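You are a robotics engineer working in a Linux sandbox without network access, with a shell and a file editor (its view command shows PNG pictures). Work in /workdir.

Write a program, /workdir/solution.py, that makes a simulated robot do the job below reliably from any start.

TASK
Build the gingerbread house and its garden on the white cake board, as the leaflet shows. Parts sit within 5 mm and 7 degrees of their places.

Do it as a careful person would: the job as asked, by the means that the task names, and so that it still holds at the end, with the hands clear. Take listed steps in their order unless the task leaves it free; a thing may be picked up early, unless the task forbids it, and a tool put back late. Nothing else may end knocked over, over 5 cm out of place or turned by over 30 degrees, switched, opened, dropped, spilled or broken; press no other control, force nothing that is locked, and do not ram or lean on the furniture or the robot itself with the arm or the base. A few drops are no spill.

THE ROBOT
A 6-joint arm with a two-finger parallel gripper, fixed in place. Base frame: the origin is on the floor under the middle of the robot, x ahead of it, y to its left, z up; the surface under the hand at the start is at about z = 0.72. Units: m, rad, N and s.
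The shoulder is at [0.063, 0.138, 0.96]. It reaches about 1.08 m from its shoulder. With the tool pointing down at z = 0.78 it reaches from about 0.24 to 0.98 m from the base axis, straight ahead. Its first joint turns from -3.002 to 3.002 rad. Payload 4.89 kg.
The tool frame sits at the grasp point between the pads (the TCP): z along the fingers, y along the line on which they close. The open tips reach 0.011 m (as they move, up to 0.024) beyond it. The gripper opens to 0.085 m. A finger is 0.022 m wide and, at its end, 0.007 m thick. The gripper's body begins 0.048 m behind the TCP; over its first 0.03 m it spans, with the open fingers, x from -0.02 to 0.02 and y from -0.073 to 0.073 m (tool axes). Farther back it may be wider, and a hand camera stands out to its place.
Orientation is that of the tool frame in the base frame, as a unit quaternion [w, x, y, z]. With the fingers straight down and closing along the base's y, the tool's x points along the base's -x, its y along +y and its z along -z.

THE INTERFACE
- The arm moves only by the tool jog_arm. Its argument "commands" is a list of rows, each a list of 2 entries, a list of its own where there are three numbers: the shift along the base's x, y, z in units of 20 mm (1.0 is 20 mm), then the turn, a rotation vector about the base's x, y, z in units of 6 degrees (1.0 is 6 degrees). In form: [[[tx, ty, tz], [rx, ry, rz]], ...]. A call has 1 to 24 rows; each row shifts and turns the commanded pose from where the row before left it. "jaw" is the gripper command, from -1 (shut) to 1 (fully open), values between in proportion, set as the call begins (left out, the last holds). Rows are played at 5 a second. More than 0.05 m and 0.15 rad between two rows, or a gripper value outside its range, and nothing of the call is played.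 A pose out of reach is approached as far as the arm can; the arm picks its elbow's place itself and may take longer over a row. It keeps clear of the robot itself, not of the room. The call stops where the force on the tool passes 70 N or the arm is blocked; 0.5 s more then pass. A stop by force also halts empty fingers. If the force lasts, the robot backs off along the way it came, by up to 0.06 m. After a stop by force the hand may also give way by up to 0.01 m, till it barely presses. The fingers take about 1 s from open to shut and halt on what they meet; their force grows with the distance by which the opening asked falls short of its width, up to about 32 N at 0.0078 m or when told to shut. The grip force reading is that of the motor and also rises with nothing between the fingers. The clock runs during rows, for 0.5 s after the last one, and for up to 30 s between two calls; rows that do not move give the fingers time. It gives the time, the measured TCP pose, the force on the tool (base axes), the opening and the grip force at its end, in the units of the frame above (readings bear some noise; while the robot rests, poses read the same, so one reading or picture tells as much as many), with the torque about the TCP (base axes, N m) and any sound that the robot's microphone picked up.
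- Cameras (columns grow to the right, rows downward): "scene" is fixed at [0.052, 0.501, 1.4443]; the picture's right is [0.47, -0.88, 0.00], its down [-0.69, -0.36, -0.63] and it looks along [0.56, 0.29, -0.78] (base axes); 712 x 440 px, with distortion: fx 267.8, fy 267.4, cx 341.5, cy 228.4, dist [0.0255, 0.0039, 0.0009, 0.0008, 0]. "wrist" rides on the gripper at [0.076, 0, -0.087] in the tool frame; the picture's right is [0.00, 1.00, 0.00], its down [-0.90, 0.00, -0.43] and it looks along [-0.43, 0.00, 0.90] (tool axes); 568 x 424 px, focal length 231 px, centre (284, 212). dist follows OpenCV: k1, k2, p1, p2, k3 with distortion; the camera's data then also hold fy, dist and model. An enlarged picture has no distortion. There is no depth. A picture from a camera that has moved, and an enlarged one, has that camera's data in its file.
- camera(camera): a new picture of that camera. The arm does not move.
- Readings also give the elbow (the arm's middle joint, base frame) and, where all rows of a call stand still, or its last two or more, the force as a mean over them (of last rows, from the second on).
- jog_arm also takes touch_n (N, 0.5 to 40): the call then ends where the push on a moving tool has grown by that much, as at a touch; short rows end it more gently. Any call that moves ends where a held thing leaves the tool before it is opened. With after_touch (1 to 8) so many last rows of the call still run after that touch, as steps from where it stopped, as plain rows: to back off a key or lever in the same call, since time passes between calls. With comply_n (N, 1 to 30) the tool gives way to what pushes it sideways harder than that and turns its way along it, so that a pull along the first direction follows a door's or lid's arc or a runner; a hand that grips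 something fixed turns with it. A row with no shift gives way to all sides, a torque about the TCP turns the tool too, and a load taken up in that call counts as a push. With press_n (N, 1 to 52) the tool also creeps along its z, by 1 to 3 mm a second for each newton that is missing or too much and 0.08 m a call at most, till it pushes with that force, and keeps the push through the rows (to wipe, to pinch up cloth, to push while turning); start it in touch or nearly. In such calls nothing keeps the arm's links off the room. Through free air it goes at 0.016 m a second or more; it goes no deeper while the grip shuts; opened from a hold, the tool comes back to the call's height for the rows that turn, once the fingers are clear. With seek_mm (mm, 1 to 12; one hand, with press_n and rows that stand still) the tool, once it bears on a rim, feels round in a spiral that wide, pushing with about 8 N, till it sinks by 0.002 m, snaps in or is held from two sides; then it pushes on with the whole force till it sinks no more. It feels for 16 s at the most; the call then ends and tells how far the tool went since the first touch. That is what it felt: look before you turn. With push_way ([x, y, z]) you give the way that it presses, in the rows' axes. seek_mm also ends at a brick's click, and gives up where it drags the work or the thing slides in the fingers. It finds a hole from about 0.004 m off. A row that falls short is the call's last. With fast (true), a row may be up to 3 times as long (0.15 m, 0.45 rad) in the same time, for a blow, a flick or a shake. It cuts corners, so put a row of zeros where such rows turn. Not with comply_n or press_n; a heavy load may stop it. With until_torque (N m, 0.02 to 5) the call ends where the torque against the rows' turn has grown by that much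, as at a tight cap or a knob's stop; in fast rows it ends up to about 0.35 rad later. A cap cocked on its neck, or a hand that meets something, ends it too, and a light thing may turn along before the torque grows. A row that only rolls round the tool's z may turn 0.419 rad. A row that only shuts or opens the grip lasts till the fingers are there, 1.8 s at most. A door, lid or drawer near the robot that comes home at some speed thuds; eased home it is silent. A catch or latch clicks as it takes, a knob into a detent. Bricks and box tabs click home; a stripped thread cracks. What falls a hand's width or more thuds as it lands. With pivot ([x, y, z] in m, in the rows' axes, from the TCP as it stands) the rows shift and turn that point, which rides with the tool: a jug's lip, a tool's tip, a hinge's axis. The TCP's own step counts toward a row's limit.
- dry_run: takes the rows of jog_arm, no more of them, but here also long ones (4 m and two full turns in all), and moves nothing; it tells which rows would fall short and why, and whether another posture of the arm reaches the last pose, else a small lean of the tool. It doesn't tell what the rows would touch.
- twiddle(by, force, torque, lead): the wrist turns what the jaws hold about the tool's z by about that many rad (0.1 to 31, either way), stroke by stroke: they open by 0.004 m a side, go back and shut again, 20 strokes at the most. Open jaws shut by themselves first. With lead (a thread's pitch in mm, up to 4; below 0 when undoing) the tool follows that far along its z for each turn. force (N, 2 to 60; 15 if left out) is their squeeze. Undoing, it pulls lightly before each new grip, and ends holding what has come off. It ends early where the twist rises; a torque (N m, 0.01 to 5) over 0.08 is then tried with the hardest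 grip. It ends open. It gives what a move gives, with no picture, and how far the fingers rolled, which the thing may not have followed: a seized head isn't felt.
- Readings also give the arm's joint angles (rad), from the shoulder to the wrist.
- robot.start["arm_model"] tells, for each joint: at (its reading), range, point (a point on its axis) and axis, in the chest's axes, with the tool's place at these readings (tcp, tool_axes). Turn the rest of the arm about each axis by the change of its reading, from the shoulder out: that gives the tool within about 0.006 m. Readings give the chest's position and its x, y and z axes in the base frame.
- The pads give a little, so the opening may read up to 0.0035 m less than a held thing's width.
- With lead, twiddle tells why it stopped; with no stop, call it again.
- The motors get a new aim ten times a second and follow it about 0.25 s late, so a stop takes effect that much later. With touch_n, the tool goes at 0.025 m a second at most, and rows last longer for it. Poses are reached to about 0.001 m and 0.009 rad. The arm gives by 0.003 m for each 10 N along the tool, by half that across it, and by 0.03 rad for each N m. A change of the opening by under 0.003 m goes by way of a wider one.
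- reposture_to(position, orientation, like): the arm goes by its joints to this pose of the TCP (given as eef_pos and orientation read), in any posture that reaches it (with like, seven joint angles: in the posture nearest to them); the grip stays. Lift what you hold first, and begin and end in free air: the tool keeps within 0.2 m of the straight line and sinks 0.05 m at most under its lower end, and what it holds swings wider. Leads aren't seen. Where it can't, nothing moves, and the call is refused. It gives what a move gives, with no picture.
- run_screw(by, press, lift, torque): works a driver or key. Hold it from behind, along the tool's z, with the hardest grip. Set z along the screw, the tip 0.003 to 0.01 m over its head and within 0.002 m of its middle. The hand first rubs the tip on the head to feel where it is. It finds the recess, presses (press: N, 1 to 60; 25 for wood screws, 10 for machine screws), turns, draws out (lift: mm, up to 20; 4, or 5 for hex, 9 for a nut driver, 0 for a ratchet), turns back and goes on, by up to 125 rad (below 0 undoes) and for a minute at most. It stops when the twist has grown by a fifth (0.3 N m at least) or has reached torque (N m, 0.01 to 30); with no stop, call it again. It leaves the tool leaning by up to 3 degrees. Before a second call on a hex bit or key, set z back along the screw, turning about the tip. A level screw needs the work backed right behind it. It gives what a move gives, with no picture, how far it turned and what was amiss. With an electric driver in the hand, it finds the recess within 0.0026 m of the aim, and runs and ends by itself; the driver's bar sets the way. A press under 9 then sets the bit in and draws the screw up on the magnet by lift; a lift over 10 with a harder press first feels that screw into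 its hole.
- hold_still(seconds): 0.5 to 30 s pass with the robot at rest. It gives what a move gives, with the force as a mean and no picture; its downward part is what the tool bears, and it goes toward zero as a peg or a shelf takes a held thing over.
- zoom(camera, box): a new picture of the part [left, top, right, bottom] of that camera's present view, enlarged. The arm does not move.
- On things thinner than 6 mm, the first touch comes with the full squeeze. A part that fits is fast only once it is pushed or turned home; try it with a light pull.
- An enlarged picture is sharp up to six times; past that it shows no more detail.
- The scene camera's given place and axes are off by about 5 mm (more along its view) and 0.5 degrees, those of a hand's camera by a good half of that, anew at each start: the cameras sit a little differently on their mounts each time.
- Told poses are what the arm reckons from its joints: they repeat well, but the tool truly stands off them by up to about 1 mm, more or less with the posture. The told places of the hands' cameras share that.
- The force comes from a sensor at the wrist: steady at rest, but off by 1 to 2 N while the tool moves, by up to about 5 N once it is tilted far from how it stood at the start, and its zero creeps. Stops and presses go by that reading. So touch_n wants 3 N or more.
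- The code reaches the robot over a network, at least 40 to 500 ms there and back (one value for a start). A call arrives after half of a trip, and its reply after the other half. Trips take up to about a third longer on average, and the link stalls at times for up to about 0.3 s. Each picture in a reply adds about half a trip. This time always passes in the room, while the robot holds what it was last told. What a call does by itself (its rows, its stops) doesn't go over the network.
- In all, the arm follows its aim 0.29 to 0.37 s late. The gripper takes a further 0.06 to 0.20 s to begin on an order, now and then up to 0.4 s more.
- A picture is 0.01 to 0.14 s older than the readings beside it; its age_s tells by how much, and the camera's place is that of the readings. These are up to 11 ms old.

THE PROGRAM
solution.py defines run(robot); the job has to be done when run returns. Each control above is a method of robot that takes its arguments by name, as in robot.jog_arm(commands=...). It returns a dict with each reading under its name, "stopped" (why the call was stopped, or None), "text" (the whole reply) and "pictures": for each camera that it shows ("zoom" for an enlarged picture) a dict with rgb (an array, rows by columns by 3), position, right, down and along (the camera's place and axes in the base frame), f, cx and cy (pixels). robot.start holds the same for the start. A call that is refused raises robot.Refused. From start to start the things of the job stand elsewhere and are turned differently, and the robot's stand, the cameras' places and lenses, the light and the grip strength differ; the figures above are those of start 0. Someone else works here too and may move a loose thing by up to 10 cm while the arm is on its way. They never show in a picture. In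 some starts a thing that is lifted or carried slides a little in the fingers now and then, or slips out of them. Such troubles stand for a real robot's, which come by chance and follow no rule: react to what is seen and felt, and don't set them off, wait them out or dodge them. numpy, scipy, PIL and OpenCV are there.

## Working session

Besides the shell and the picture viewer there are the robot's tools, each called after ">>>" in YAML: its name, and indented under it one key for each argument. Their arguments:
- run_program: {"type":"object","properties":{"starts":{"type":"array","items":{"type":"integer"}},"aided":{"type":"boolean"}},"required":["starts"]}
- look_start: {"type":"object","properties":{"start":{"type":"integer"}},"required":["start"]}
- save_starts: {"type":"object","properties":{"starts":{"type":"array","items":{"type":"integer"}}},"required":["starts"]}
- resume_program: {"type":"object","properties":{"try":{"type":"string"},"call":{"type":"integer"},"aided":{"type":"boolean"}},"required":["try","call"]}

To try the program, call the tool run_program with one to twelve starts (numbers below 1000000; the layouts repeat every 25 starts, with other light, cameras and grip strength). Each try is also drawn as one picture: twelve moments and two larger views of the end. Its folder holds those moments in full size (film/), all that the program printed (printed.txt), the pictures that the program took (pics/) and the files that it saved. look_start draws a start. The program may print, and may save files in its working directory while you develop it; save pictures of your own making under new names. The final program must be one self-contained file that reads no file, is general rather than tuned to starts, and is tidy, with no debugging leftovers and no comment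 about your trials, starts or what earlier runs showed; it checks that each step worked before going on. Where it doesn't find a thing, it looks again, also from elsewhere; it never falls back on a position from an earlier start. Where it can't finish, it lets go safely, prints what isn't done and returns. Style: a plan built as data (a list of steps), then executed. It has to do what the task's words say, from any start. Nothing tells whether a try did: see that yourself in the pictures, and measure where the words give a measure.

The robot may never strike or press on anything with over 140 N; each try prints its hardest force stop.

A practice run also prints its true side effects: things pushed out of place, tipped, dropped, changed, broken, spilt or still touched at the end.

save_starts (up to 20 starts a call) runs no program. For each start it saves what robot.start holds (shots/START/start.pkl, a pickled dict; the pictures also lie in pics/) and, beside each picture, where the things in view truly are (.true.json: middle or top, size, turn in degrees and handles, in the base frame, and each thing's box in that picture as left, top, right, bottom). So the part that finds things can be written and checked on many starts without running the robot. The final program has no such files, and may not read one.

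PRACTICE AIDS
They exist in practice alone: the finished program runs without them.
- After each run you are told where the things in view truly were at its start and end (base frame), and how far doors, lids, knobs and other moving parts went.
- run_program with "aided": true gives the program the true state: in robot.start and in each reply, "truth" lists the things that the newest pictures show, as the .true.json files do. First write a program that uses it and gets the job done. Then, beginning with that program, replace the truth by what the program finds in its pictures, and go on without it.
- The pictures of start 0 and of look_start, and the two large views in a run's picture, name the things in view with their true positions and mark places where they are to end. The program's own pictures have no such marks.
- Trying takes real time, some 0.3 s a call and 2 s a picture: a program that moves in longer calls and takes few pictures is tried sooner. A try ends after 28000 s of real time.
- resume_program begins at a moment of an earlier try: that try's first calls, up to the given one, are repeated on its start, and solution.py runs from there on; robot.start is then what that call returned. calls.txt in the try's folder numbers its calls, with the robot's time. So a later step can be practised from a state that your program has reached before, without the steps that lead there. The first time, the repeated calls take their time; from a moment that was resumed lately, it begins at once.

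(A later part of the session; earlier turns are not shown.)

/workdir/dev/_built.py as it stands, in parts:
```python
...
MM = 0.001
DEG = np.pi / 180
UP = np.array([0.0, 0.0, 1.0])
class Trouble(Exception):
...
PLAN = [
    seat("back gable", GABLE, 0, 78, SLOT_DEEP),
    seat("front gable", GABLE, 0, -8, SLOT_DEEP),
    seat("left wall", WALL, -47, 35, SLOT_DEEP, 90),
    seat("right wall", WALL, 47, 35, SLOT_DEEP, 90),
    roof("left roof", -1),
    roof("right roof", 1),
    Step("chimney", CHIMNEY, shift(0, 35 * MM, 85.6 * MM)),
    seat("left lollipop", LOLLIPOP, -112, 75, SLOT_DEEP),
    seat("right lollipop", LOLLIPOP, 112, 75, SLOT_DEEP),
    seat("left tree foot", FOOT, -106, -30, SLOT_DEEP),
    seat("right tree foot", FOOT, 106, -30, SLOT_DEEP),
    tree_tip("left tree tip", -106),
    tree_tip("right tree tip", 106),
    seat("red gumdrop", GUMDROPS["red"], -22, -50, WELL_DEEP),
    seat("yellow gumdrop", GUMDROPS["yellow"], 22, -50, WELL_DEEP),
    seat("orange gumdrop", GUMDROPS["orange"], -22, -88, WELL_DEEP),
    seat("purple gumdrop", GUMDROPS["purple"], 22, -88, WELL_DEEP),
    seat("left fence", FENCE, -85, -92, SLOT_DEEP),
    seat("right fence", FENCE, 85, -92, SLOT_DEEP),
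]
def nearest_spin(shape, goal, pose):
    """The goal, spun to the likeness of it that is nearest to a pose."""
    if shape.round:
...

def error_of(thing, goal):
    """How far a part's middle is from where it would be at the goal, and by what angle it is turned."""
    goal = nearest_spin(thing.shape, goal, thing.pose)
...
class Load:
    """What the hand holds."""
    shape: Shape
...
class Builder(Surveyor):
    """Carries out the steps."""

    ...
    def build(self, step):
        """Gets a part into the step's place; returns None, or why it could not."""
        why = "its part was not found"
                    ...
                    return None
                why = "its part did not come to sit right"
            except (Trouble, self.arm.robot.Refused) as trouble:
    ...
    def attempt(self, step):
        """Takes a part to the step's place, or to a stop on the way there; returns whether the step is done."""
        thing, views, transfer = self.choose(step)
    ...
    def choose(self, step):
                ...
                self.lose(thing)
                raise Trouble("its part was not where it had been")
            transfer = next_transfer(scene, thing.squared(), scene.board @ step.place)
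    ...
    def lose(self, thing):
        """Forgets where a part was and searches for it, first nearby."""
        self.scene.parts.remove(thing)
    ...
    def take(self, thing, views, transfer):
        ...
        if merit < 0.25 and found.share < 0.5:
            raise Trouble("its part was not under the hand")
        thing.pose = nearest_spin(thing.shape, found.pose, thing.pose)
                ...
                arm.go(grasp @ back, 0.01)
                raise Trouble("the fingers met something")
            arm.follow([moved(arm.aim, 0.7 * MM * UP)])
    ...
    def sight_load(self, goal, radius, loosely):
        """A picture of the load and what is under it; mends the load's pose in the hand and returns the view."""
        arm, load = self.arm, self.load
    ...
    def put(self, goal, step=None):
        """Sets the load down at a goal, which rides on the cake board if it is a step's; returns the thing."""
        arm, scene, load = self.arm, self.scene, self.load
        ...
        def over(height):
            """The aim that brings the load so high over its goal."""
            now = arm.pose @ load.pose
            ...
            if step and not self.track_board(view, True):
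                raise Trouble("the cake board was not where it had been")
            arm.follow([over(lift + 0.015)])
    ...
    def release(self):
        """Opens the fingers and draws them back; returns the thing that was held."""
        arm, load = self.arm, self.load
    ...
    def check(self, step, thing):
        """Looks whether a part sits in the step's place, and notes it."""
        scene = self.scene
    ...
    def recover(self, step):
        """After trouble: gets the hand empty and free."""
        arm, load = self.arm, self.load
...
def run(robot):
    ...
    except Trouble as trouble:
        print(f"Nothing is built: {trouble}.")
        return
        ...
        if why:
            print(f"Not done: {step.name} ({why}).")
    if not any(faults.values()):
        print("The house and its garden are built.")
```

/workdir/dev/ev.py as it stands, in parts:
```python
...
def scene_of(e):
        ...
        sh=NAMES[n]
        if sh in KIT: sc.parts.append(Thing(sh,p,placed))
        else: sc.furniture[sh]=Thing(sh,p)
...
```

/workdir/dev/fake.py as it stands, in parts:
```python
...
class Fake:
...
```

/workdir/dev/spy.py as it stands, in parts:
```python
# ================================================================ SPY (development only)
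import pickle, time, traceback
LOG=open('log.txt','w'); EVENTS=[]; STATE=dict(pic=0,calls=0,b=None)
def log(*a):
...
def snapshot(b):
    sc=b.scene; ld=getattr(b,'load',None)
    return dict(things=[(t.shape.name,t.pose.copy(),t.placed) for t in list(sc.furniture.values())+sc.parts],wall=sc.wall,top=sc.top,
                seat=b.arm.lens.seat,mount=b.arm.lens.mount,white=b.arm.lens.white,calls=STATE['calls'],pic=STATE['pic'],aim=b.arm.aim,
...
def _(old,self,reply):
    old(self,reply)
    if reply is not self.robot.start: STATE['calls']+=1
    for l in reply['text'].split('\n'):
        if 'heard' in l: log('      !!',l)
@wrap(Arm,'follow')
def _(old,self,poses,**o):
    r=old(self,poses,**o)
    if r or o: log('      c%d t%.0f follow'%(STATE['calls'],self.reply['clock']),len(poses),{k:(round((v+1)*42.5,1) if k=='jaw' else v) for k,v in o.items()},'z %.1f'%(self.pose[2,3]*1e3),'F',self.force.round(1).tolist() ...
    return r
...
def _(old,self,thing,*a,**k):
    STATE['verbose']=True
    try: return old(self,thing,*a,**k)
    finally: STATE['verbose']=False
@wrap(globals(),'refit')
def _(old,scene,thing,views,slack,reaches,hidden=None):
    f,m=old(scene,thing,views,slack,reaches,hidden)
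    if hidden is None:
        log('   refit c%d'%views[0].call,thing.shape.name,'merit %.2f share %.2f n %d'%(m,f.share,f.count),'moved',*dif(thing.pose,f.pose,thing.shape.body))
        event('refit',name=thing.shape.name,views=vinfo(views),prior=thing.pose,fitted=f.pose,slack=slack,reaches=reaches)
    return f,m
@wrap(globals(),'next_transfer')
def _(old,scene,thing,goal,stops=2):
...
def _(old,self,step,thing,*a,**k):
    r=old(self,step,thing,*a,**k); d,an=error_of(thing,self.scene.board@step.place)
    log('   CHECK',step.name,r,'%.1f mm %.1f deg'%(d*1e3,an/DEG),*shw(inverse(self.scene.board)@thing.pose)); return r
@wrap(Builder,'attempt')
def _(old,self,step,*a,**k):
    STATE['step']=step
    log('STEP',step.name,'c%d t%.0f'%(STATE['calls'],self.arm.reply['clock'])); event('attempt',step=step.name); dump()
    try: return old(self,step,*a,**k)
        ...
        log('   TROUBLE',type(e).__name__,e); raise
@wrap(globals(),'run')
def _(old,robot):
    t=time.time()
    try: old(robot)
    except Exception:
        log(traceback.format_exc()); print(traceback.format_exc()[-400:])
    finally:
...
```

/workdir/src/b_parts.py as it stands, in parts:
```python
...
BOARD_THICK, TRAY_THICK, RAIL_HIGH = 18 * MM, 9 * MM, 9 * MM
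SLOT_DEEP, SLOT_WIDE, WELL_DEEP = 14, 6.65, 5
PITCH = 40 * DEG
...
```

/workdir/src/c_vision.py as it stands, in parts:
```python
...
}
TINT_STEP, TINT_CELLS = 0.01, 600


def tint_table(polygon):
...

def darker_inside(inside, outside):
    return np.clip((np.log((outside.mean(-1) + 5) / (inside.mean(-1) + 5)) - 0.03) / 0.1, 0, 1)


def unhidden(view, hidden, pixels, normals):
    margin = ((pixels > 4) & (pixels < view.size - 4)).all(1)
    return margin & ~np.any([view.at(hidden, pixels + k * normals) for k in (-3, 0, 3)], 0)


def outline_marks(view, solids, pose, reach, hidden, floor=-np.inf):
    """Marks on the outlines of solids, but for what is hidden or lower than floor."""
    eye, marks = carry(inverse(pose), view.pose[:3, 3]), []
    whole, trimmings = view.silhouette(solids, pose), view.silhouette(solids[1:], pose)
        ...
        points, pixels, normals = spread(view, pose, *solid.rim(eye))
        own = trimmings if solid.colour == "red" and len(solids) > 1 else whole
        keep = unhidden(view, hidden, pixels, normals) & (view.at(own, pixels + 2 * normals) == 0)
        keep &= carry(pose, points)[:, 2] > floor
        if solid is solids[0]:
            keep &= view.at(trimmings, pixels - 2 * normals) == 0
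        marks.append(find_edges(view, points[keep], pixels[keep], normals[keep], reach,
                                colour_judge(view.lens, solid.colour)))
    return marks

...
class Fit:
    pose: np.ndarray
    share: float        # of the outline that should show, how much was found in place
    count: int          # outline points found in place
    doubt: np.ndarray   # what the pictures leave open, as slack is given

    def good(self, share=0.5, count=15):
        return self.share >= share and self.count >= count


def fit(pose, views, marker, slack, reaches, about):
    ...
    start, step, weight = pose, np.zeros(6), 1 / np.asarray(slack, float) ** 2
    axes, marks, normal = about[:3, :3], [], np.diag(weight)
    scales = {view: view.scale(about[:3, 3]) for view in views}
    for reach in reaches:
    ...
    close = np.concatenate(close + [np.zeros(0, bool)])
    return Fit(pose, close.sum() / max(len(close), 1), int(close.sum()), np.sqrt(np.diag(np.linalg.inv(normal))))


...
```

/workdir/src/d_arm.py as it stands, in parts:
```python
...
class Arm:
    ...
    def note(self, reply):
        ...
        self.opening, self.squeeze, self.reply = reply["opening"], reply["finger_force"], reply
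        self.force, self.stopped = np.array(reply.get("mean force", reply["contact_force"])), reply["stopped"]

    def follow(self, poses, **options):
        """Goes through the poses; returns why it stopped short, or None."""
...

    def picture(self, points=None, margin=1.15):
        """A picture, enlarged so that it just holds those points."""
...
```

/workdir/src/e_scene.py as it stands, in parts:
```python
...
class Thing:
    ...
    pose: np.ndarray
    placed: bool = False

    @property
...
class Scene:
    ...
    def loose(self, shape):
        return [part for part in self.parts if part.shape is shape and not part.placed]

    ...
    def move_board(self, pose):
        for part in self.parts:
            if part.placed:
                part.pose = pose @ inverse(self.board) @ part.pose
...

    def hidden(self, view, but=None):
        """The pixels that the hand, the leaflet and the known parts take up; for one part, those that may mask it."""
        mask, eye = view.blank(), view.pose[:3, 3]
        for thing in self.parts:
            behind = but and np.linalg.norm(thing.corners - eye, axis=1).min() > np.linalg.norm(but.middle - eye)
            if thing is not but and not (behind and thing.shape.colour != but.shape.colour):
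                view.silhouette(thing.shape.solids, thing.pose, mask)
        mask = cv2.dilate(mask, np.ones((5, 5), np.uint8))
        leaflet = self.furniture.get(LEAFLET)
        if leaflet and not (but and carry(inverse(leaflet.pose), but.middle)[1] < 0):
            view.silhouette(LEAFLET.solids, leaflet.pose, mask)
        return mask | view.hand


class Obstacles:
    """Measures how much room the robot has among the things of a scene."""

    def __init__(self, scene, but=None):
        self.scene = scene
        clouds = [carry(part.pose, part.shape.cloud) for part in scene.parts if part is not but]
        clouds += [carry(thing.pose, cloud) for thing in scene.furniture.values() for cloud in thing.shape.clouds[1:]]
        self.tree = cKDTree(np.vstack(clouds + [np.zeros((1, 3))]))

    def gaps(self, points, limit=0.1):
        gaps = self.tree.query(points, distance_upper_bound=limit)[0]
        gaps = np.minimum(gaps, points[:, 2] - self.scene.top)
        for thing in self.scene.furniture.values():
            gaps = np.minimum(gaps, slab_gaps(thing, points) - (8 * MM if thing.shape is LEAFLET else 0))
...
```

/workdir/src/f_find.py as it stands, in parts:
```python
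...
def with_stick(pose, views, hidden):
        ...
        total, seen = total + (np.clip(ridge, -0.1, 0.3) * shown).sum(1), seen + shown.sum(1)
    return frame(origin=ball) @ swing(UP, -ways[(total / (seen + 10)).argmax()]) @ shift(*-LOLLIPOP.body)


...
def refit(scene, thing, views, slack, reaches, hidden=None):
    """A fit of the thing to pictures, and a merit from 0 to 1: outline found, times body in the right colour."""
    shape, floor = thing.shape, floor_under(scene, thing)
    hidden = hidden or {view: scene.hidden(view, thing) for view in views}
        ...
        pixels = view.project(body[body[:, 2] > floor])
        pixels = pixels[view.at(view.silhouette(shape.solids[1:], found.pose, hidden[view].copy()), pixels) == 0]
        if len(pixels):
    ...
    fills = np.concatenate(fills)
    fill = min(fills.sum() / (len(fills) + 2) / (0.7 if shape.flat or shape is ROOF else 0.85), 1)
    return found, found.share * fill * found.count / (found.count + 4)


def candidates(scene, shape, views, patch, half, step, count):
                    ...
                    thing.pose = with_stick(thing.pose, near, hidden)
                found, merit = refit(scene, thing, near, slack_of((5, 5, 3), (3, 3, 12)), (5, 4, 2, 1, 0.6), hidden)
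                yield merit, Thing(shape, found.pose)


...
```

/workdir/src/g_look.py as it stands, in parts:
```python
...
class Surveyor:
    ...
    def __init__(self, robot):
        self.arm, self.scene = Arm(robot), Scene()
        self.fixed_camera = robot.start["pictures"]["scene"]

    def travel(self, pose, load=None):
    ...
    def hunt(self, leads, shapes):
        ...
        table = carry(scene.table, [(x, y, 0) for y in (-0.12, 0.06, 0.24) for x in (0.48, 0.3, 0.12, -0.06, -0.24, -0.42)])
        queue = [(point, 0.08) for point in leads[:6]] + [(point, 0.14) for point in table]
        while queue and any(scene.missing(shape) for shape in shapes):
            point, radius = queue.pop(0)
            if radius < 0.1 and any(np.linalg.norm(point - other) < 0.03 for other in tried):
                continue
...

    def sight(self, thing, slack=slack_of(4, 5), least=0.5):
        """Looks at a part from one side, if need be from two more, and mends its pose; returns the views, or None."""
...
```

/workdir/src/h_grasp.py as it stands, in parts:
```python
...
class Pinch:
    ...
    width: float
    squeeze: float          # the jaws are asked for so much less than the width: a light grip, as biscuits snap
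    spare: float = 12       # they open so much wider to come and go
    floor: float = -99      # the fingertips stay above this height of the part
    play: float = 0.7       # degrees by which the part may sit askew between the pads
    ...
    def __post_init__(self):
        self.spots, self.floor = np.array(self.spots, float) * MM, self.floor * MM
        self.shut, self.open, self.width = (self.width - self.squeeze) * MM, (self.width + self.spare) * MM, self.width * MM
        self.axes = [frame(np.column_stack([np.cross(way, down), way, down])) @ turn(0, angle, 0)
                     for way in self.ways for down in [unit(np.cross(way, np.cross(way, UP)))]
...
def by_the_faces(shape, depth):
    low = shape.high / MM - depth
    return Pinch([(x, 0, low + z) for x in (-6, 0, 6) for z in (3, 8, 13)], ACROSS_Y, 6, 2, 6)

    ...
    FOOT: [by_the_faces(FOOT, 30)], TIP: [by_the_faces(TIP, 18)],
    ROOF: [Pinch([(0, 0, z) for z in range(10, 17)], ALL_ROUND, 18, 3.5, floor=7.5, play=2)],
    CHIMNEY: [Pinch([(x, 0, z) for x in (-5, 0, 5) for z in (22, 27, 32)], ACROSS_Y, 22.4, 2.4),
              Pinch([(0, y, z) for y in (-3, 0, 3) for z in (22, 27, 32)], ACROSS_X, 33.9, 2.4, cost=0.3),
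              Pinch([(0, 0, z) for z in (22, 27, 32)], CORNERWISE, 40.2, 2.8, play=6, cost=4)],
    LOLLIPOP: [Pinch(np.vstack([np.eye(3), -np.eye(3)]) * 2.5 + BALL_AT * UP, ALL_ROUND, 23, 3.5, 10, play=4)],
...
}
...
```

```bash
cd /workdir && python3 - <<'E'
def sub(p,pairs):
    s=open(p).read()
    for a,b in pairs:
        assert s.count(a)==1,(p,a,s.count(a))
        s=s.replace(a,b)
    open(p,'w').write(s)

sub('src/c_vision.py',[
('''def darker_inside(inside, outside):
    return np.clip((np.log((outside.mean(-1) + 5) / (inside.mean(-1) + 5)) - 0.03) / 0.1, 0, 1)
''','''def darker_inside(inside, outside):
    return np.clip((np.log((outside.mean(-1) + 5) / (inside.mean(-1) + 5)) - 0.03) / 0.1, 0, 1)


def any_step(inside, outside):
    tinted = np.clip(np.linalg.norm(tint_of(inside) - tint_of(outside), axis=-1) / 0.15 - 0.2, 0, 1)
    return np.maximum(tinted, np.maximum(darker_inside(inside, outside), darker_inside(outside, inside)))
'''),
('''    """Marks on the outlines of solids, but for what is hidden or lower than floor."""
''','''    """Marks on the outlines of solids (a body and its trimmings), but for what is hidden or lower than floor."""
'''),
('''        own = trimmings if solid.colour == "red" and len(solids) > 1 else whole
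        keep = unhidden(view, hidden, pixels, normals) & (view.at(own, pixels + 2 * normals) == 0)
        keep &= carry(pose, points)[:, 2] > floor
        if solid is solids[0]:
            keep &= view.at(trimmings, pixels - 2 * normals) == 0
        marks.append(find_edges(view, points[keep], pixels[keep], normals[keep], reach,
                                colour_judge(view.lens, solid.colour)))
''','''        keep, judge = carry(pose, points)[:, 2] > floor, colour_judge(view.lens, solid.colour)
        free = view.at(whole, pixels + 2 * normals) == 0
        if solid is solids[0]:
            keep &= unhidden(view, hidden, pixels, normals) & free & (view.at(trimmings, pixels - 2 * normals) == 0)
        else:
            keep &= unhidden(view, hidden & COVERED, pixels, normals) & (free | nearer(solid, solids[0], eye))
            judge = any_step if solid.colour == "white" else judge
        marks.append(find_edges(view, points[keep], pixels[keep], normals[keep], reach, judge))
'''),
('''def unhidden(view, hidden, pixels, normals):
''','''def nearer(trimming, body, eye):
    """Whether an eye is on the trimming's side of the body."""
    return (eye - trimming.points.mean(0))[2] * (trimming.points.mean(0) - body.points.mean(0))[2] > 0


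def unhidden(view, hidden, pixels, normals):
'''),
('''    share: float        # of the outline that should show, how much was found in place
    count: int          # outline points found in place
    doubt: np.ndarray   # what the pictures leave open, as slack is given

    def good(self, share=0.5, count=15):
        return self.share >= share and self.count >= count
''','''    sought: int         # outline points that should show
    count: int          # those found in place
    fill: float = 0.0   # how much of the body shows in the right colour

    @property
    def share(self):
        return self.count / max(self.sought, 1)

    @property
    def merit(self):
        return self.share * self.fill * self.count / (self.count + 4)

    def good(self, share=0.5, count=15):
        return self.share >= share and self.count >= count
'''),
('''    axes, marks, normal = about[:3, :3], [], np.diag(weight)
''','''    axes, marks = about[:3, :3], []
'''),
('''    return Fit(pose, close.sum() / max(len(close), 1), int(close.sum()), np.sqrt(np.diag(np.linalg.inv(normal))))
''','''    return Fit(pose, len(close), int(close.sum()))
'''),
('''TINT_STEP, TINT_CELLS = 0.01, 600
''','''TINT_STEP, TINT_CELLS = 0.01, 600
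COVERED, ALIKE = 1, 2       # bits of a mask: something is in front; something of the same colour is behind
'''),
])

s=open('src/e_scene.py').read()
a=s.index('    def hidden(self, view, but=None):'); b=s.index('class Obstacles:')
s=s[:a]+'''    def hidden(self, view, but=None):
        """A mask of what the hand, the leaflet and the known parts cover; for one part, of what may mask it."""
        front, alike, margin = view.blank(), view.blank(), np.ones((5, 5), np.uint8)
        for thing in (thing for thing in self.parts if thing is not but):
            outline = view.silhouette(thing.shape.solids, thing.pose)
            front |= outline & in_front(view, thing, but) if but and outline.any() else outline
            if but and thing.shape.colour == but.shape.colour:
                alike |= outline
        mask = cv2.dilate(front, margin) * COVERED | cv2.dilate(alike, margin) * ALIKE | view.hand
        leaflet = self.furniture.get(LEAFLET)
        if leaflet and not (but and carry(inverse(leaflet.pose), but.middle)[1] < 0):
            mask |= view.silhouette(LEAFLET.solids, leaflet.pose)
        return mask


def in_front(view, thing, other):
    """A mask that holds the pixels at which a thing is nearer to the camera than another."""
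    own, others = (carry(inverse(view.pose) @ each.pose, each.shape.cloud) for each in (thing, other))
    pixels, mask = view.pixels(own), view.blank()
    beside = cKDTree(view.pixels(others)).query(pixels, 8)[1]
    radius = int(2.5 * MM * view.scale(thing.middle)) + 1
    for pixel in np.clip(pixels[own[:, 2] < others[beside, 2].min(1) + 2 * MM], -4000, 4000).astype(int):
        cv2.circle(mask, tuple(pixel), radius, 1, -1)
    return mask


'''+s[b:]
s=s.replace('''    placed: bool = False
''','''    state: str = "loose"    # or "placed", "broken"
''').replace('part.shape is shape and not part.placed]','part.shape is shape and part.state == "loose"]').replace('            if part.placed:','            if part.state == "placed":')
open('src/e_scene.py','w').write(s)

sub('src/f_find.py',[
('''    """A fit of the thing to pictures, and a merit from 0 to 1: outline found, times body in the right colour."""
''','''    """A fit of the thing's outline to pictures, with its fill."""
'''),
('hidden[view].copy()), pixels) == 0]','hidden[view] & COVERED), pixels) == 0]'),
('''    fill = min(fills.sum() / (len(fills) + 2) / (0.7 if shape.flat or shape is ROOF else 0.85), 1)
    return found, found.share * fill * found.count / (found.count + 4)
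''','''    found.fill = min(fills.sum() / (len(fills) + 2) / (0.7 if shape.flat or shape is ROOF else 0.85), 1)
    return found
'''),
('''                found, merit = refit(scene, thing, near, slack_of((5, 5, 3), (3, 3, 12)), (5, 4, 2, 1, 0.6), hidden)
                yield merit, Thing(shape, found.pose)
''','''                found = refit(scene, thing, near, slack_of((5, 5, 3), (3, 3, 12)), (5, 4, 2, 1, 0.6), hidden)
                yield found.merit, Thing(shape, found.pose)
'''),
])

s=open('src/g_look.py').read()
a=s.index('    def sight(self, thing')
s=s[:a]+'''    def sight(self, thing, slack, least):
        """Looks at a part from one side, if need be from two more; returns the best fit."""
        ahead, fits = heading(thing.middle - AXIS), []
        for aside, dip in ((0, 50), (55, 62), (-55, 62)):
            view = self.look(thing.middle, thing.shape.radius + 0.035, 0.19 + thing.shape.radius / 2,
                             ahead + aside * DEG, dip * DEG, thing)
            fits.append(refit(self.scene, thing, [view], slack, (5, 3, 1.5, 0.6)))
            if fits[-1].merit > least or fits[-1].sought > 20 and fits[-1].fill < 0.3:
                break
        return max(fits, key=lambda found: found.merit + 0.1 * found.fill), view
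'''
s=s.replace('''        self.fixed_camera = robot.start["pictures"]["scene"]
''','''        self.fixed_camera, self.sweeps_left = robot.start["pictures"]["scene"], 4
''')
s=s.replace('''        queue = [(point, 0.08) for point in leads[:6]] + [(point, 0.14) for point in table]
        while queue and any(scene.missing(shape) for shape in shapes):
            point, radius = queue.pop(0)
''','''        queue = [(point, 0.08) for point in leads[:6]] + [(point, 0.14) for point in table if self.sweeps_left > 0]
        while queue and any(scene.missing(shape) for shape in shapes):
            point, radius = queue.pop(0)
            self.sweeps_left -= (radius > 0.1) / len(table)
''')
open('src/g_look.py','w').write(s)

sub('src/h_grasp.py',[
('''    squeeze: float          # the jaws are asked for so much less than the width: a light grip, as biscuits snap
    spare: float = 12       # they open so much wider to come and go
''','''    shut: float             # the opening asked for: a light grip, as biscuits snap, but one that the fingers are sure of
    open: float             # the opening to come and go with
'''),
('''        self.shut, self.open, self.width = (self.width - self.squeeze) * MM, (self.width + self.spare) * MM, self.width * MM
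''','''        self.width, self.shut, self.open = self.width * MM, self.shut * MM, self.open * MM
'''),
('ACROSS_Y, 6, 2, 6)','ACROSS_Y, 6, 4.55, 12)'),
('ALL_ROUND, 18, 3.5, floor','ALL_ROUND, 17.6, 15, 30, floor'),
('ACROSS_Y, 22.4, 2.4)','ACROSS_Y, 22.4, 20.2, 34)'),
('ACROSS_X, 33.9, 2.4, cost','ACROSS_X, 33.9, 31.7, 46, cost'),
('CORNERWISE, 40.2, 2.8, play','CORNERWISE, 40.2, 37.7, 52, play'),
('ALL_ROUND, 23, 3.5, 10, play','ALL_ROUND, 21.8, 19, 32, play'),
('ALL_ROUND, 17.8, 2.8, 10, play','ALL_ROUND, 17.6, 15, 28, play'),
])

sub('src/d_arm.py',[
('''        self.force, self.stopped = np.array(reply.get("mean force", reply["contact_force"])), reply["stopped"]
''','''        self.force, self.stopped = np.array(reply.get("mean force", reply["contact_force"])), reply["stopped"]
        self.crash = "crash" in reply["text"]
'''),
('''    def picture(self''','''    def ready(self, opening):
        """Opens the empty fingers from fully shut: only then do they go on to an asked opening without scatter."""
        self.grip(0)
        self.grip(opening)

    def picture(self'''),
])
E
cat > src/i_job.py <<'E'


# ---------------------------------------------------------------- the job

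@dataclass(eq=False)
class Step:
    name: str
    shape: Shape
    place: np.ndarray       # the part's pose on the cake board
    socket: float = 0.0     # how far it sinks into a slot, hole or well
    needs: tuple = ()       # the steps whose parts it rests on


def seat(name, shape, x, y, socket, yaw=0):
    return Step(name, shape, shift(x * MM, y * MM, -socket * MM) @ turn(0, 0, yaw * DEG), socket * MM)


def roof(name, side):
    place = shift(0, 35 * MM, RIDGE * MM) @ turn(0, side * PITCH, 0) @ shift(side * 37.5 * MM, 0, 0)
    return Step(name, ROOF, place, needs=("back gable", "front gable"))


def tree_tip(name, x, foot):
    return Step(name, TIP, shift(x * MM, -30 * MM, 0) @ turn(0, 0, np.pi / 2), 23 * MM, (foot,))


PLAN = [
    seat("back gable", GABLE, 0, 78, SLOT_DEEP),
    seat("front gable", GABLE, 0, -8, SLOT_DEEP),
    seat("left wall", WALL, -47, 35, SLOT_DEEP, 90),
    seat("right wall", WALL, 47, 35, SLOT_DEEP, 90),
    roof("left roof", -1),
    roof("right roof", 1),
    Step("chimney", CHIMNEY, shift(0, 35 * MM, 86.5 * MM), needs=("left roof", "right roof")),
    seat("left lollipop", LOLLIPOP, -112, 75, HOLE_DEEP),
    seat("right lollipop", LOLLIPOP, 112, 75, HOLE_DEEP),
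    seat("left tree foot", FOOT, -106, -30, SLOT_DEEP),
    seat("right tree foot", FOOT, 106, -30, SLOT_DEEP),
    tree_tip("left tree tip", -106, "left tree foot"),
    tree_tip("right tree tip", 106, "right tree foot"),
    seat("red gumdrop", GUMDROPS["red"], -22, -50, WELL_DEEP),
    seat("yellow gumdrop", GUMDROPS["yellow"], 22, -50, WELL_DEEP),
    seat("orange gumdrop", GUMDROPS["orange"], -22, -88, WELL_DEEP),
    seat("purple gumdrop", GUMDROPS["purple"], 22, -88, WELL_DEEP),
    seat("left fence", FENCE, -85, -92, SLOT_DEEP),
    seat("right fence", FENCE, 85, -92, SLOT_DEEP),
]


def nearest_spin(shape, goal, pose):
    """The goal, spun to the likeness of it that is nearest to a pose."""
    if shape.round:
        return frame(swing(pose[:3, 2], goal[:3, 2])[:3, :3] @ pose[:3, :3], goal[:3, 3])
    return min((goal @ spin for spin in spins(shape)), key=lambda spun: np.linalg.norm(offset(spun, pose)[3:]))


def error_of(shape, pose, goal):
    """How far a part's middle is from where it would be at the goal, and by what angle it is turned."""
    goal = nearest_spin(shape, goal, pose)
    return np.linalg.norm(carry(pose, shape.middle) - carry(goal, shape.middle)), np.linalg.norm(offset(goal, pose)[3:])


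@dataclass
class Load:
    """What the hand holds."""
    shape: Shape
    pinch: Pinch
    pose: np.ndarray        # in the tool's frame
    source: np.ndarray      # where it was taken from

    @property
    def points(self):
        return carry(self.pose, self.shape.sketch)


class Builder(Surveyor):
    """Carries out the steps."""

    def __init__(self, robot):
        super().__init__(robot)
        self.load, self.done = None, {}

    def build(self, step):
        """Gets a part into the step's place; returns None, or why it could not."""
        why = "its part did not come to sit right"
        if not all(name in self.done for name in step.needs):
            return "what it rests on is not there"
        for _ in range(7):
            try:
                if self.attempt(step):
                    return None
            except (Trouble, self.arm.robot.Refused) as trouble:
                why = str(trouble)
                with suppress(Trouble, self.arm.robot.Refused):
                    self.recover()
        return why

    def attempt(self, step):
        """Takes a part to the step's place, or to a stop on the way there; returns whether the step is done."""
        thing, transfer = self.choose(step)
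        final = error_of(step.shape, transfer.goal, self.scene.board @ step.place)[0] < MM
        self.take(thing, transfer)
        thing = self.put(transfer.goal, step if final else None)
        return final and self.check(step, thing)

    def choose(self, step):
        """A loose part for the step, freshly seen, and the way to take it."""
        scene, goal = self.scene, self.scene.board @ step.place
        if not scene.loose(step.shape) and scene.missing(step.shape):
            self.hunt([], [step.shape])
        for thing in sorted(scene.loose(step.shape), key=lambda part: (
                np.linalg.norm(part.middle - goal[:3, 3]) > 0.1, np.linalg.norm(part.middle - AXIS))):
            found, _ = self.sight(thing, slack_of((4, 4, 1), 5), 0.5)
            if found.merit < 0.5:
                self.lose(thing)
                raise Trouble("its part was not where it had been")
            thing.pose = found.pose
            transfer = next_transfer(scene, thing.squared(), goal)
            if transfer:
                return thing, transfer
        raise Trouble("no part for it can be found and reached")

    def lose(self, thing):
        """Forgets where a part was and searches for it, first nearby."""
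        self.scene.parts.remove(thing)
        self.hunt(self.search_round(thing.middle, 0.11 + thing.shape.radius / 2), [thing.shape])

    def take(self, thing, transfer):
        arm, scene, pinch = self.arm, self.scene, transfer.pinch
        back = shift(0, 0, -stand_off(thing.shape, transfer))
        arm.ready(pinch.open)
        self.travel(thing.pose @ transfer.hold @ back)
        view = arm.picture(np.vstack([thing.corners, disc(thing.middle, 0.025)]))
        found = refit(scene, thing, [view], slack_of((1.5, 1.5, 0.4), (1, 1, 2)), (3, 1.5, 0.6))
        if found.merit < 0.25 and found.share < 0.5:
            raise Trouble("its part was not under the hand")
        thing.pose = nearest_spin(thing.shape, found.pose, thing.pose)
        grasp = thing.pose @ transfer.hold
        arm.follow([grasp @ back])
        if arm.go(grasp, 4 * MM, touch_n=5):
            if np.linalg.norm(step_between(arm.pose, grasp)[:3]) > 2.5 * MM:
                arm.go(grasp @ back, 0.01)
                raise Trouble("the fingers met something")
            arm.follow([moved(arm.aim, 0.7 * MM * UP)])
        arm.grip(pinch.shut)
        if arm.crash or not self.holds(pinch) or arm.opening > pinch.width + 3 * MM:
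            thing.state = "broken" if arm.crash else "loose"
            arm.grip(pinch.open)
            arm.go(grasp @ back, 0.01)
            raise Trouble("the fingers did not get hold of its part")
        scene.parts.remove(thing)
        self.load = Load(thing.shape, pinch, inverse(transfer.hold), thing.pose)
        if arm.go(moved(arm.aim, (Obstacles(scene).lift_to_clear(thing.shape, thing.pose) + 0.012) * UP), 5 * MM):
            raise Trouble(arm.stopped)

    def holds(self, pinch):
        return self.arm.squeeze > 1.2 and self.arm.opening > pinch.width - 3.5 * MM

    def sight_load(self, goal, radius, loosely):
        """A picture of the load and what is under it; mends the load's pose in the hand and returns the view."""
        arm, load = self.arm, self.load
        if not self.holds(load.pinch):
            raise Trouble("its part slipped out of the fingers")
        held = Thing(load.shape, arm.pose @ load.pose)
        view = arm.picture(np.vstack([held.corners, disc(carry(goal, load.shape.middle * (1, 1, 0)), radius)]), 1.05)
        held.pose = arm.pose @ load.pose
        about = frame(arm.pose[:3, :3], carry(held.pose, load.pinch.spots.mean(0)))
        play = load.pinch.play
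        slack = slack_of((2, 0.6, 2), (play, 4, play)) if loosely else slack_of((0.7, 0.4, 0.7), (play / 2, 1, play / 2))
        found = fit_shape(load.shape, held.pose, [view], slack, (6, 4, 2, 1, 0.4) if loosely else (2, 1, 0.4),
                          {view: view.hand}, about=about)
        if found.good(0.35, 8):
            load.pose = inverse(arm.pose) @ found.pose
        return view

    def track_board(self, view, loosely):
        """Mends the cake board's pose from a view; returns False if it plainly is not where it was."""
        scene = self.scene
        hidden = scene.hidden(view)
        if self.load:
            hidden |= cv2.dilate(view.silhouette(self.load.shape.solids, view.tool @ self.load.pose), np.ones((7, 7), np.uint8))
        slack = slack_of((2, 2, 0.6), (0.1, 0.1, 0.5)) if loosely else slack_of((0.8, 0.8, 0.3), (0.1, 0.1, 0.15))
        found = fit_board(scene.board, [view], slack, (3, 1.5, 0.6) if loosely else (1.5, 0.6), {view: hidden})
        if found.good(0.4, 8):
            scene.move_board(found.pose)
        return found.sought < 40 or found.share > 0.25

    def put(self, goal, step=None):
        """Sets the load down at a goal, which rides on the cake board if it is a step's; returns the thing."""
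        arm, scene, load = self.arm, self.scene, self.load
        on_board, socket = inverse(scene.board) @ goal, step.socket if step else 0.0
        lift = Obstacles(scene).lift_to_clear(load.shape, goal)

        def over(height):
            """The aim that brings the load so high over its goal."""
            now = arm.pose @ load.pose
            wanted = nearest_spin(load.shape, scene.board @ on_board if step else goal, now)
            return moved(wanted, height * UP) @ inverse(now) @ arm.aim

        def height():
            return arm.aim[2, 3] - over(0)[2, 3]

        self.travel(moved(goal, (lift + 0.018) * UP) @ inverse(load.pose), load.points)
        for tries in range(4):
            view = self.sight_load(goal, 0.09, True)
            if step and not self.track_board(view, True):
                raise Trouble("the cake board was not where it had been")
            arm.go(over(lift + 0.015), 0.01, 0.06)
            if not arm.go(over(lift + 4 * MM), 2.5 * MM, touch_n=4):
                if socket:
                    self.track_board(self.sight_load(goal, 0.04, False), False)
                    arm.follow([over(lift + 3 * MM)])
                arm.go(over(-4 * MM), 1.5 * MM, touch_n=3)
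                if socket and 2 * MM < height() < lift + 2 * MM and self.holds(load.pinch):
                    arm.follow([arm.aim] * 3, press_n=4, seek_mm=2 + tries, push_way=[0, 0, -1])
            if height() < min(max(3 * MM, socket / 2), 7 * MM):
                return self.release()
            arm.go(moved(arm.aim, (lift + 0.018 - height()) * UP), 5 * MM)
        raise Trouble("its part would not go into its place")

    def release(self):
        """Opens the fingers and draws them back; returns the thing that was held."""
        arm, load = self.arm, self.load
        thing = Thing(load.shape, arm.pose @ load.pose)
        self.scene.parts.append(thing)
        self.load = None
        arm.grip(load.pinch.open)
        arm.go(arm.aim @ shift(0, 0, -stand_off(load.shape, Transfer(load.pinch, inverse(load.pose), thing.pose, 0))), 8 * MM)
        return thing

    def check(self, step, thing):
        """Looks whether a part sits in the step's place, and notes it."""
        scene = self.scene
        thing.pose, thing.state = nearest_spin(step.shape, scene.board @ step.place, thing.pose), "placed"
        found, view = self.sight(thing, slack_of(2, 3), 0.42)
        self.track_board(view, True)
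        distance, angle = error_of(step.shape, found.pose, scene.board @ step.place)
        if distance < 4 * MM and angle < 6 * DEG if found.merit > 0.42 else found.fill > 0.85:
            self.done[step.name] = thing
            return True
        thing.state = "loose"
        self.done.pop(step.name, None)
        if found.merit > 0.42:
            thing.pose = found.pose
        else:
            self.lose(thing)
        return False

    def recover(self):
        """After trouble: gets the hand empty and free."""
        arm, load = self.arm, self.load
        if load is None:
            return
        arm.follow([arm.aim])
        if self.holds(load.pinch):
            self.put(load.source)
            return
        self.load = None
        thing = Thing(load.shape, arm.pose @ load.pose)
        self.scene.parts.append(thing)
        arm.go(moved(arm.aim, 0.03 * UP))
        self.lose(thing)


def run(robot):
    builder = Builder(robot)
    try:
        builder.survey()
    except Trouble as trouble:
        print(f"Nothing is built: {trouble}.")
        return
    faults = {step: builder.build(step) for step in PLAN}
    for step, why in faults.items():
        if why:
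            print(f"Not done: {step.name} ({why}).")
    if not any(faults.values()):
        print("The house and its garden are built.")
E
sed -i 's/^SLOT_DEEP, SLOT_WIDE, WELL_DEEP = 14, 6.65, 5/SLOT_DEEP, SLOT_WIDE, HOLE_DEEP, WELL_DEEP = 14, 6.65, 13, 5/' src/b_parts.py
python3 - <<'E'
s=open('/workdir/dev/spy.py').read()
s=s.replace("t.pose.copy(),t.placed)","t.pose.copy(),t.state)")
s=s.replace('''    f,m=old(scene,thing,views,slack,reaches,hidden)
''','''    f=old(scene,thing,views,slack,reaches,hidden); m=f.merit
''').replace("'merit %.2f share %.2f n %d'%(m,f.share,f.count)","'merit %.2f fill %.2f n %d/%d'%(m,f.fill,f.count,f.sought)").replace("    return f,m\n","    return f\n")
s=s.replace("d,an=error_of(thing,self.scene.board@step.place)","f=STATE['sighted'][0]; d,an=error_of(thing.shape,f.pose,self.scene.board@step.place)").replace("*shw(inverse(self.scene.board)@thing.pose)); return r","*shw(inverse(self.scene.board)@f.pose)); return r")
s=s.replace('''    STATE['verbose']=True
    try: return old(self,thing,*a,**k)
    finally: STATE['verbose']=False
''','''    STATE['sighted']=old(self,thing,*a,**k); return STATE['sighted']
''')
s=s.replace("import pickle, time, traceback\n","import pickle, time, traceback, warnings\nwarnings.filterwarnings('ignore',message='Gimbal')\nT0=time.time()\nclass Abort(Exception): pass\n")
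s=s.replace("    if reply is not self.robot.start: STATE['calls']+=1\n","    if reply is not self.robot.start: STATE['calls']+=1\n    if STATE['calls']>900 or time.time()-T0>3300: raise Abort('cap')\n")
s=s.replace("if r or o: log(","if r or (o and o.get('jaw') not in (1,-1)): log(")
s=s.replace("log('STEP',step.name,'c%d t%.0f'%(STATE['calls'],self.arm.reply['clock']))","log('STEP',step.name,'c%d t%.0f real %.0f'%(STATE['calls'],self.arm.reply['clock'],time.time()-T0))")
s=s.replace("@wrap(globals(),'run')\n","""@wrap(Builder,'build')
def _(old,self,step):
    why=old(self,step)
    if why: raise Abort(step.name+': '+why)
@wrap(Surveyor,'hunt')
def _(old,self,leads,shapes):
    if STATE.get('step'): self.sweeps_left=min(self.sweeps_left,STATE.get('sweeps',0))
    return old(self,leads,shapes)
@wrap(globals(),'run')
""")
s=s.replace("    except Exception:\n        log(traceback.format_exc())","    except Abort as e: log('ABORT',e); print('ABORT',e)\n    except Exception:\n        log(traceback.format_exc())")
open('/workdir/dev/spy.py','w').write(s)
s=open('/workdir/dev/ev.py').read()
s=s.replace("sc.parts.append(Thing(sh,p,placed))","sc.parts.append(Thing(sh,p,{True:'placed',False:'loose'}.get(placed,placed)))")
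open('/workdir/dev/ev.py','w').write(s)
E
dev/mk.sh dev/spy.py; cat > dev/t19.py <<'E'
"""re-run the logged refits with the present code"""
from ev import *
r=sys.argv[1]; E=events(r); lo,hi=int(sys.argv[2]),int(sys.argv[3]); 
for e in E:
    if e['kind']=='refit' and lo<=e['views'][0][0]<=hi:
        sc=scene_of(e); c,op=e['views'][0]; v=view_of(r,c,lens_of(e),op); th=next(t for t in sc.parts if np.allclose(t.pose,e['prior']))
        t=time.time(); f=refit(sc,th,[v],e['slack'],e['reaches'])
        print(c,e['name'],th.state,'merit %.2f fill %.2f n %d/%d'%(f.merit,f.fill,f.count,f.sought),((carry(f.pose,th.shape.body)-th.middle)*1e3).round(1),np.degrees(step_between(th.pose,f.pose)[3:]).round(1),'%.2fs'%(time.time()-t))
E
cd dev; python3 t19.py 015_start50 0 260
```

```text
pictures 377 calls 2238
46 gable loose merit 0.94 fill 1.00 n 73/74 [-0.3 -0.2 -0. ] [0.  0.4 0. ] 0.04s
49 gable loose merit 0.87 fill 1.00 n 135/150 [-0.5 -0.   0. ] [ 0.2 -0.1 -0. ] 0.03s
66 gable placed merit 0.95 fill 1.00 n 97/98 [0.8 0.  0.4] [ 0.1 -0.2  0.1] 0.02s
68 gable loose merit 0.95 fill 1.00 n 104/105 [ 0.5 -0.5  0.9] [ 0.  -0.2  0. ] 0.02s
71 gable loose merit 0.89 fill 1.00 n 139/151 [-0.2 -0.4  0. ] [-0.1  0.1  0. ] 0.02s
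88 gable placed merit 0.94 fill 1.00 n 67/67 [0.9 0.2 0.5] [ 0.3 -0.3  0.1] 0.03s
90 wall loose merit 0.95 fill 1.00 n 89/90 [-0.3  0.3 -0.1] [-0.6 -0.2 -0.5] 0.03s
93 wall loose merit 0.92 fill 1.00 n 137/145 [ 0.1 -0.2  0. ] [ 0.2 -0.2  0.3] 0.02s
110 wall placed merit 0.89 fill 1.00 n 32/32 [ 0.2 -0.2  0.4] [0.4 0.8 0.1] 0.02s
112 wall loose merit 0.96 fill 1.00 n 86/86 [-0.5  0.3 -0.2] [-0.5  0.4 -0.5] 0.02s
115 wall loose merit 0.94 fill 1.00 n 150/155 [-0.1 -0.3 -0. ] [ 0.2 -0.3  0.2] 0.02s
132 wall placed merit 0.78 fill 0.90 n 32/33 [-0.3  0.3  0.5] [-0.6 -0.7  0.2] 0.02s
134 roof loose merit 0.93 fill 1.00 n 177/186 [-0.2  0.1 -0. ] [-0.1 -0.2 -0. ] 0.04s
137 roof loose merit 0.89 fill 1.00 n 242/269 [-0.3 -0.1 -0.2] [ 0.2 -0.   0. ] 0.03s
152 roof placed merit 0.76 fill 1.00 n 77/96 [ 0.1  0.6 -0.6] [ 0.2 -0.2 -0.2] 0.04s
154 roof loose merit 0.95 fill 1.00 n 176/182 [ 0.2 -0.2 -0.3] [ 0.1 -0.2  0. ] 0.03s
157 roof loose merit 0.97 fill 1.00 n 274/278 [-0.2  0.1  0.2] [ 0.   0.3 -0. ] 0.02s
171 roof placed merit 0.74 fill 1.00 n 70/90 [-0.1 -0.6 -0.3] [-0.1 -0.1  0.1] 0.04s
173 chimney loose merit 0.94 fill 1.00 n 150/156 [-0.1 -0.4 -0.1] [ 0.2 -0.6 -0.5] 0.02s
176 chimney loose merit 0.00 fill 0.02 n 65/243 [ 0.1 -0.   0. ] [ 0.  -0.1  0. ] 0.02s
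179 chimney loose merit 0.01 fill 0.05 n 23/157 [0.4 0.6 0.5] [-0.3  0.1  0.2] 0.03s
185 chimney loose merit 0.95 fill 1.00 n 152/156 [-0.2 -0.2  0.2] [ 0.  -0.7 -0.7] 0.02s
188 chimney loose merit 0.89 fill 1.00 n 221/245 [-0.6  0.   0.5] [-0.2 -1.2 -0.2] 0.02s
202 chimney placed merit 0.78 fill 1.00 n 66/80 [0.5 0.1 1.5] [ 1.2 -0.4  0.7] 0.03s
204 chimney placed merit 0.76 fill 1.00 n 62/77 [ 0.6 -0.2  1.8] [ 1.3 -0.4  0.2] 0.04s
206 chimney placed merit 0.92 fill 1.00 n 72/74 [ 0.  -0.1  1.9] [ 0.6 -1.1  0.1] 0.04s
```

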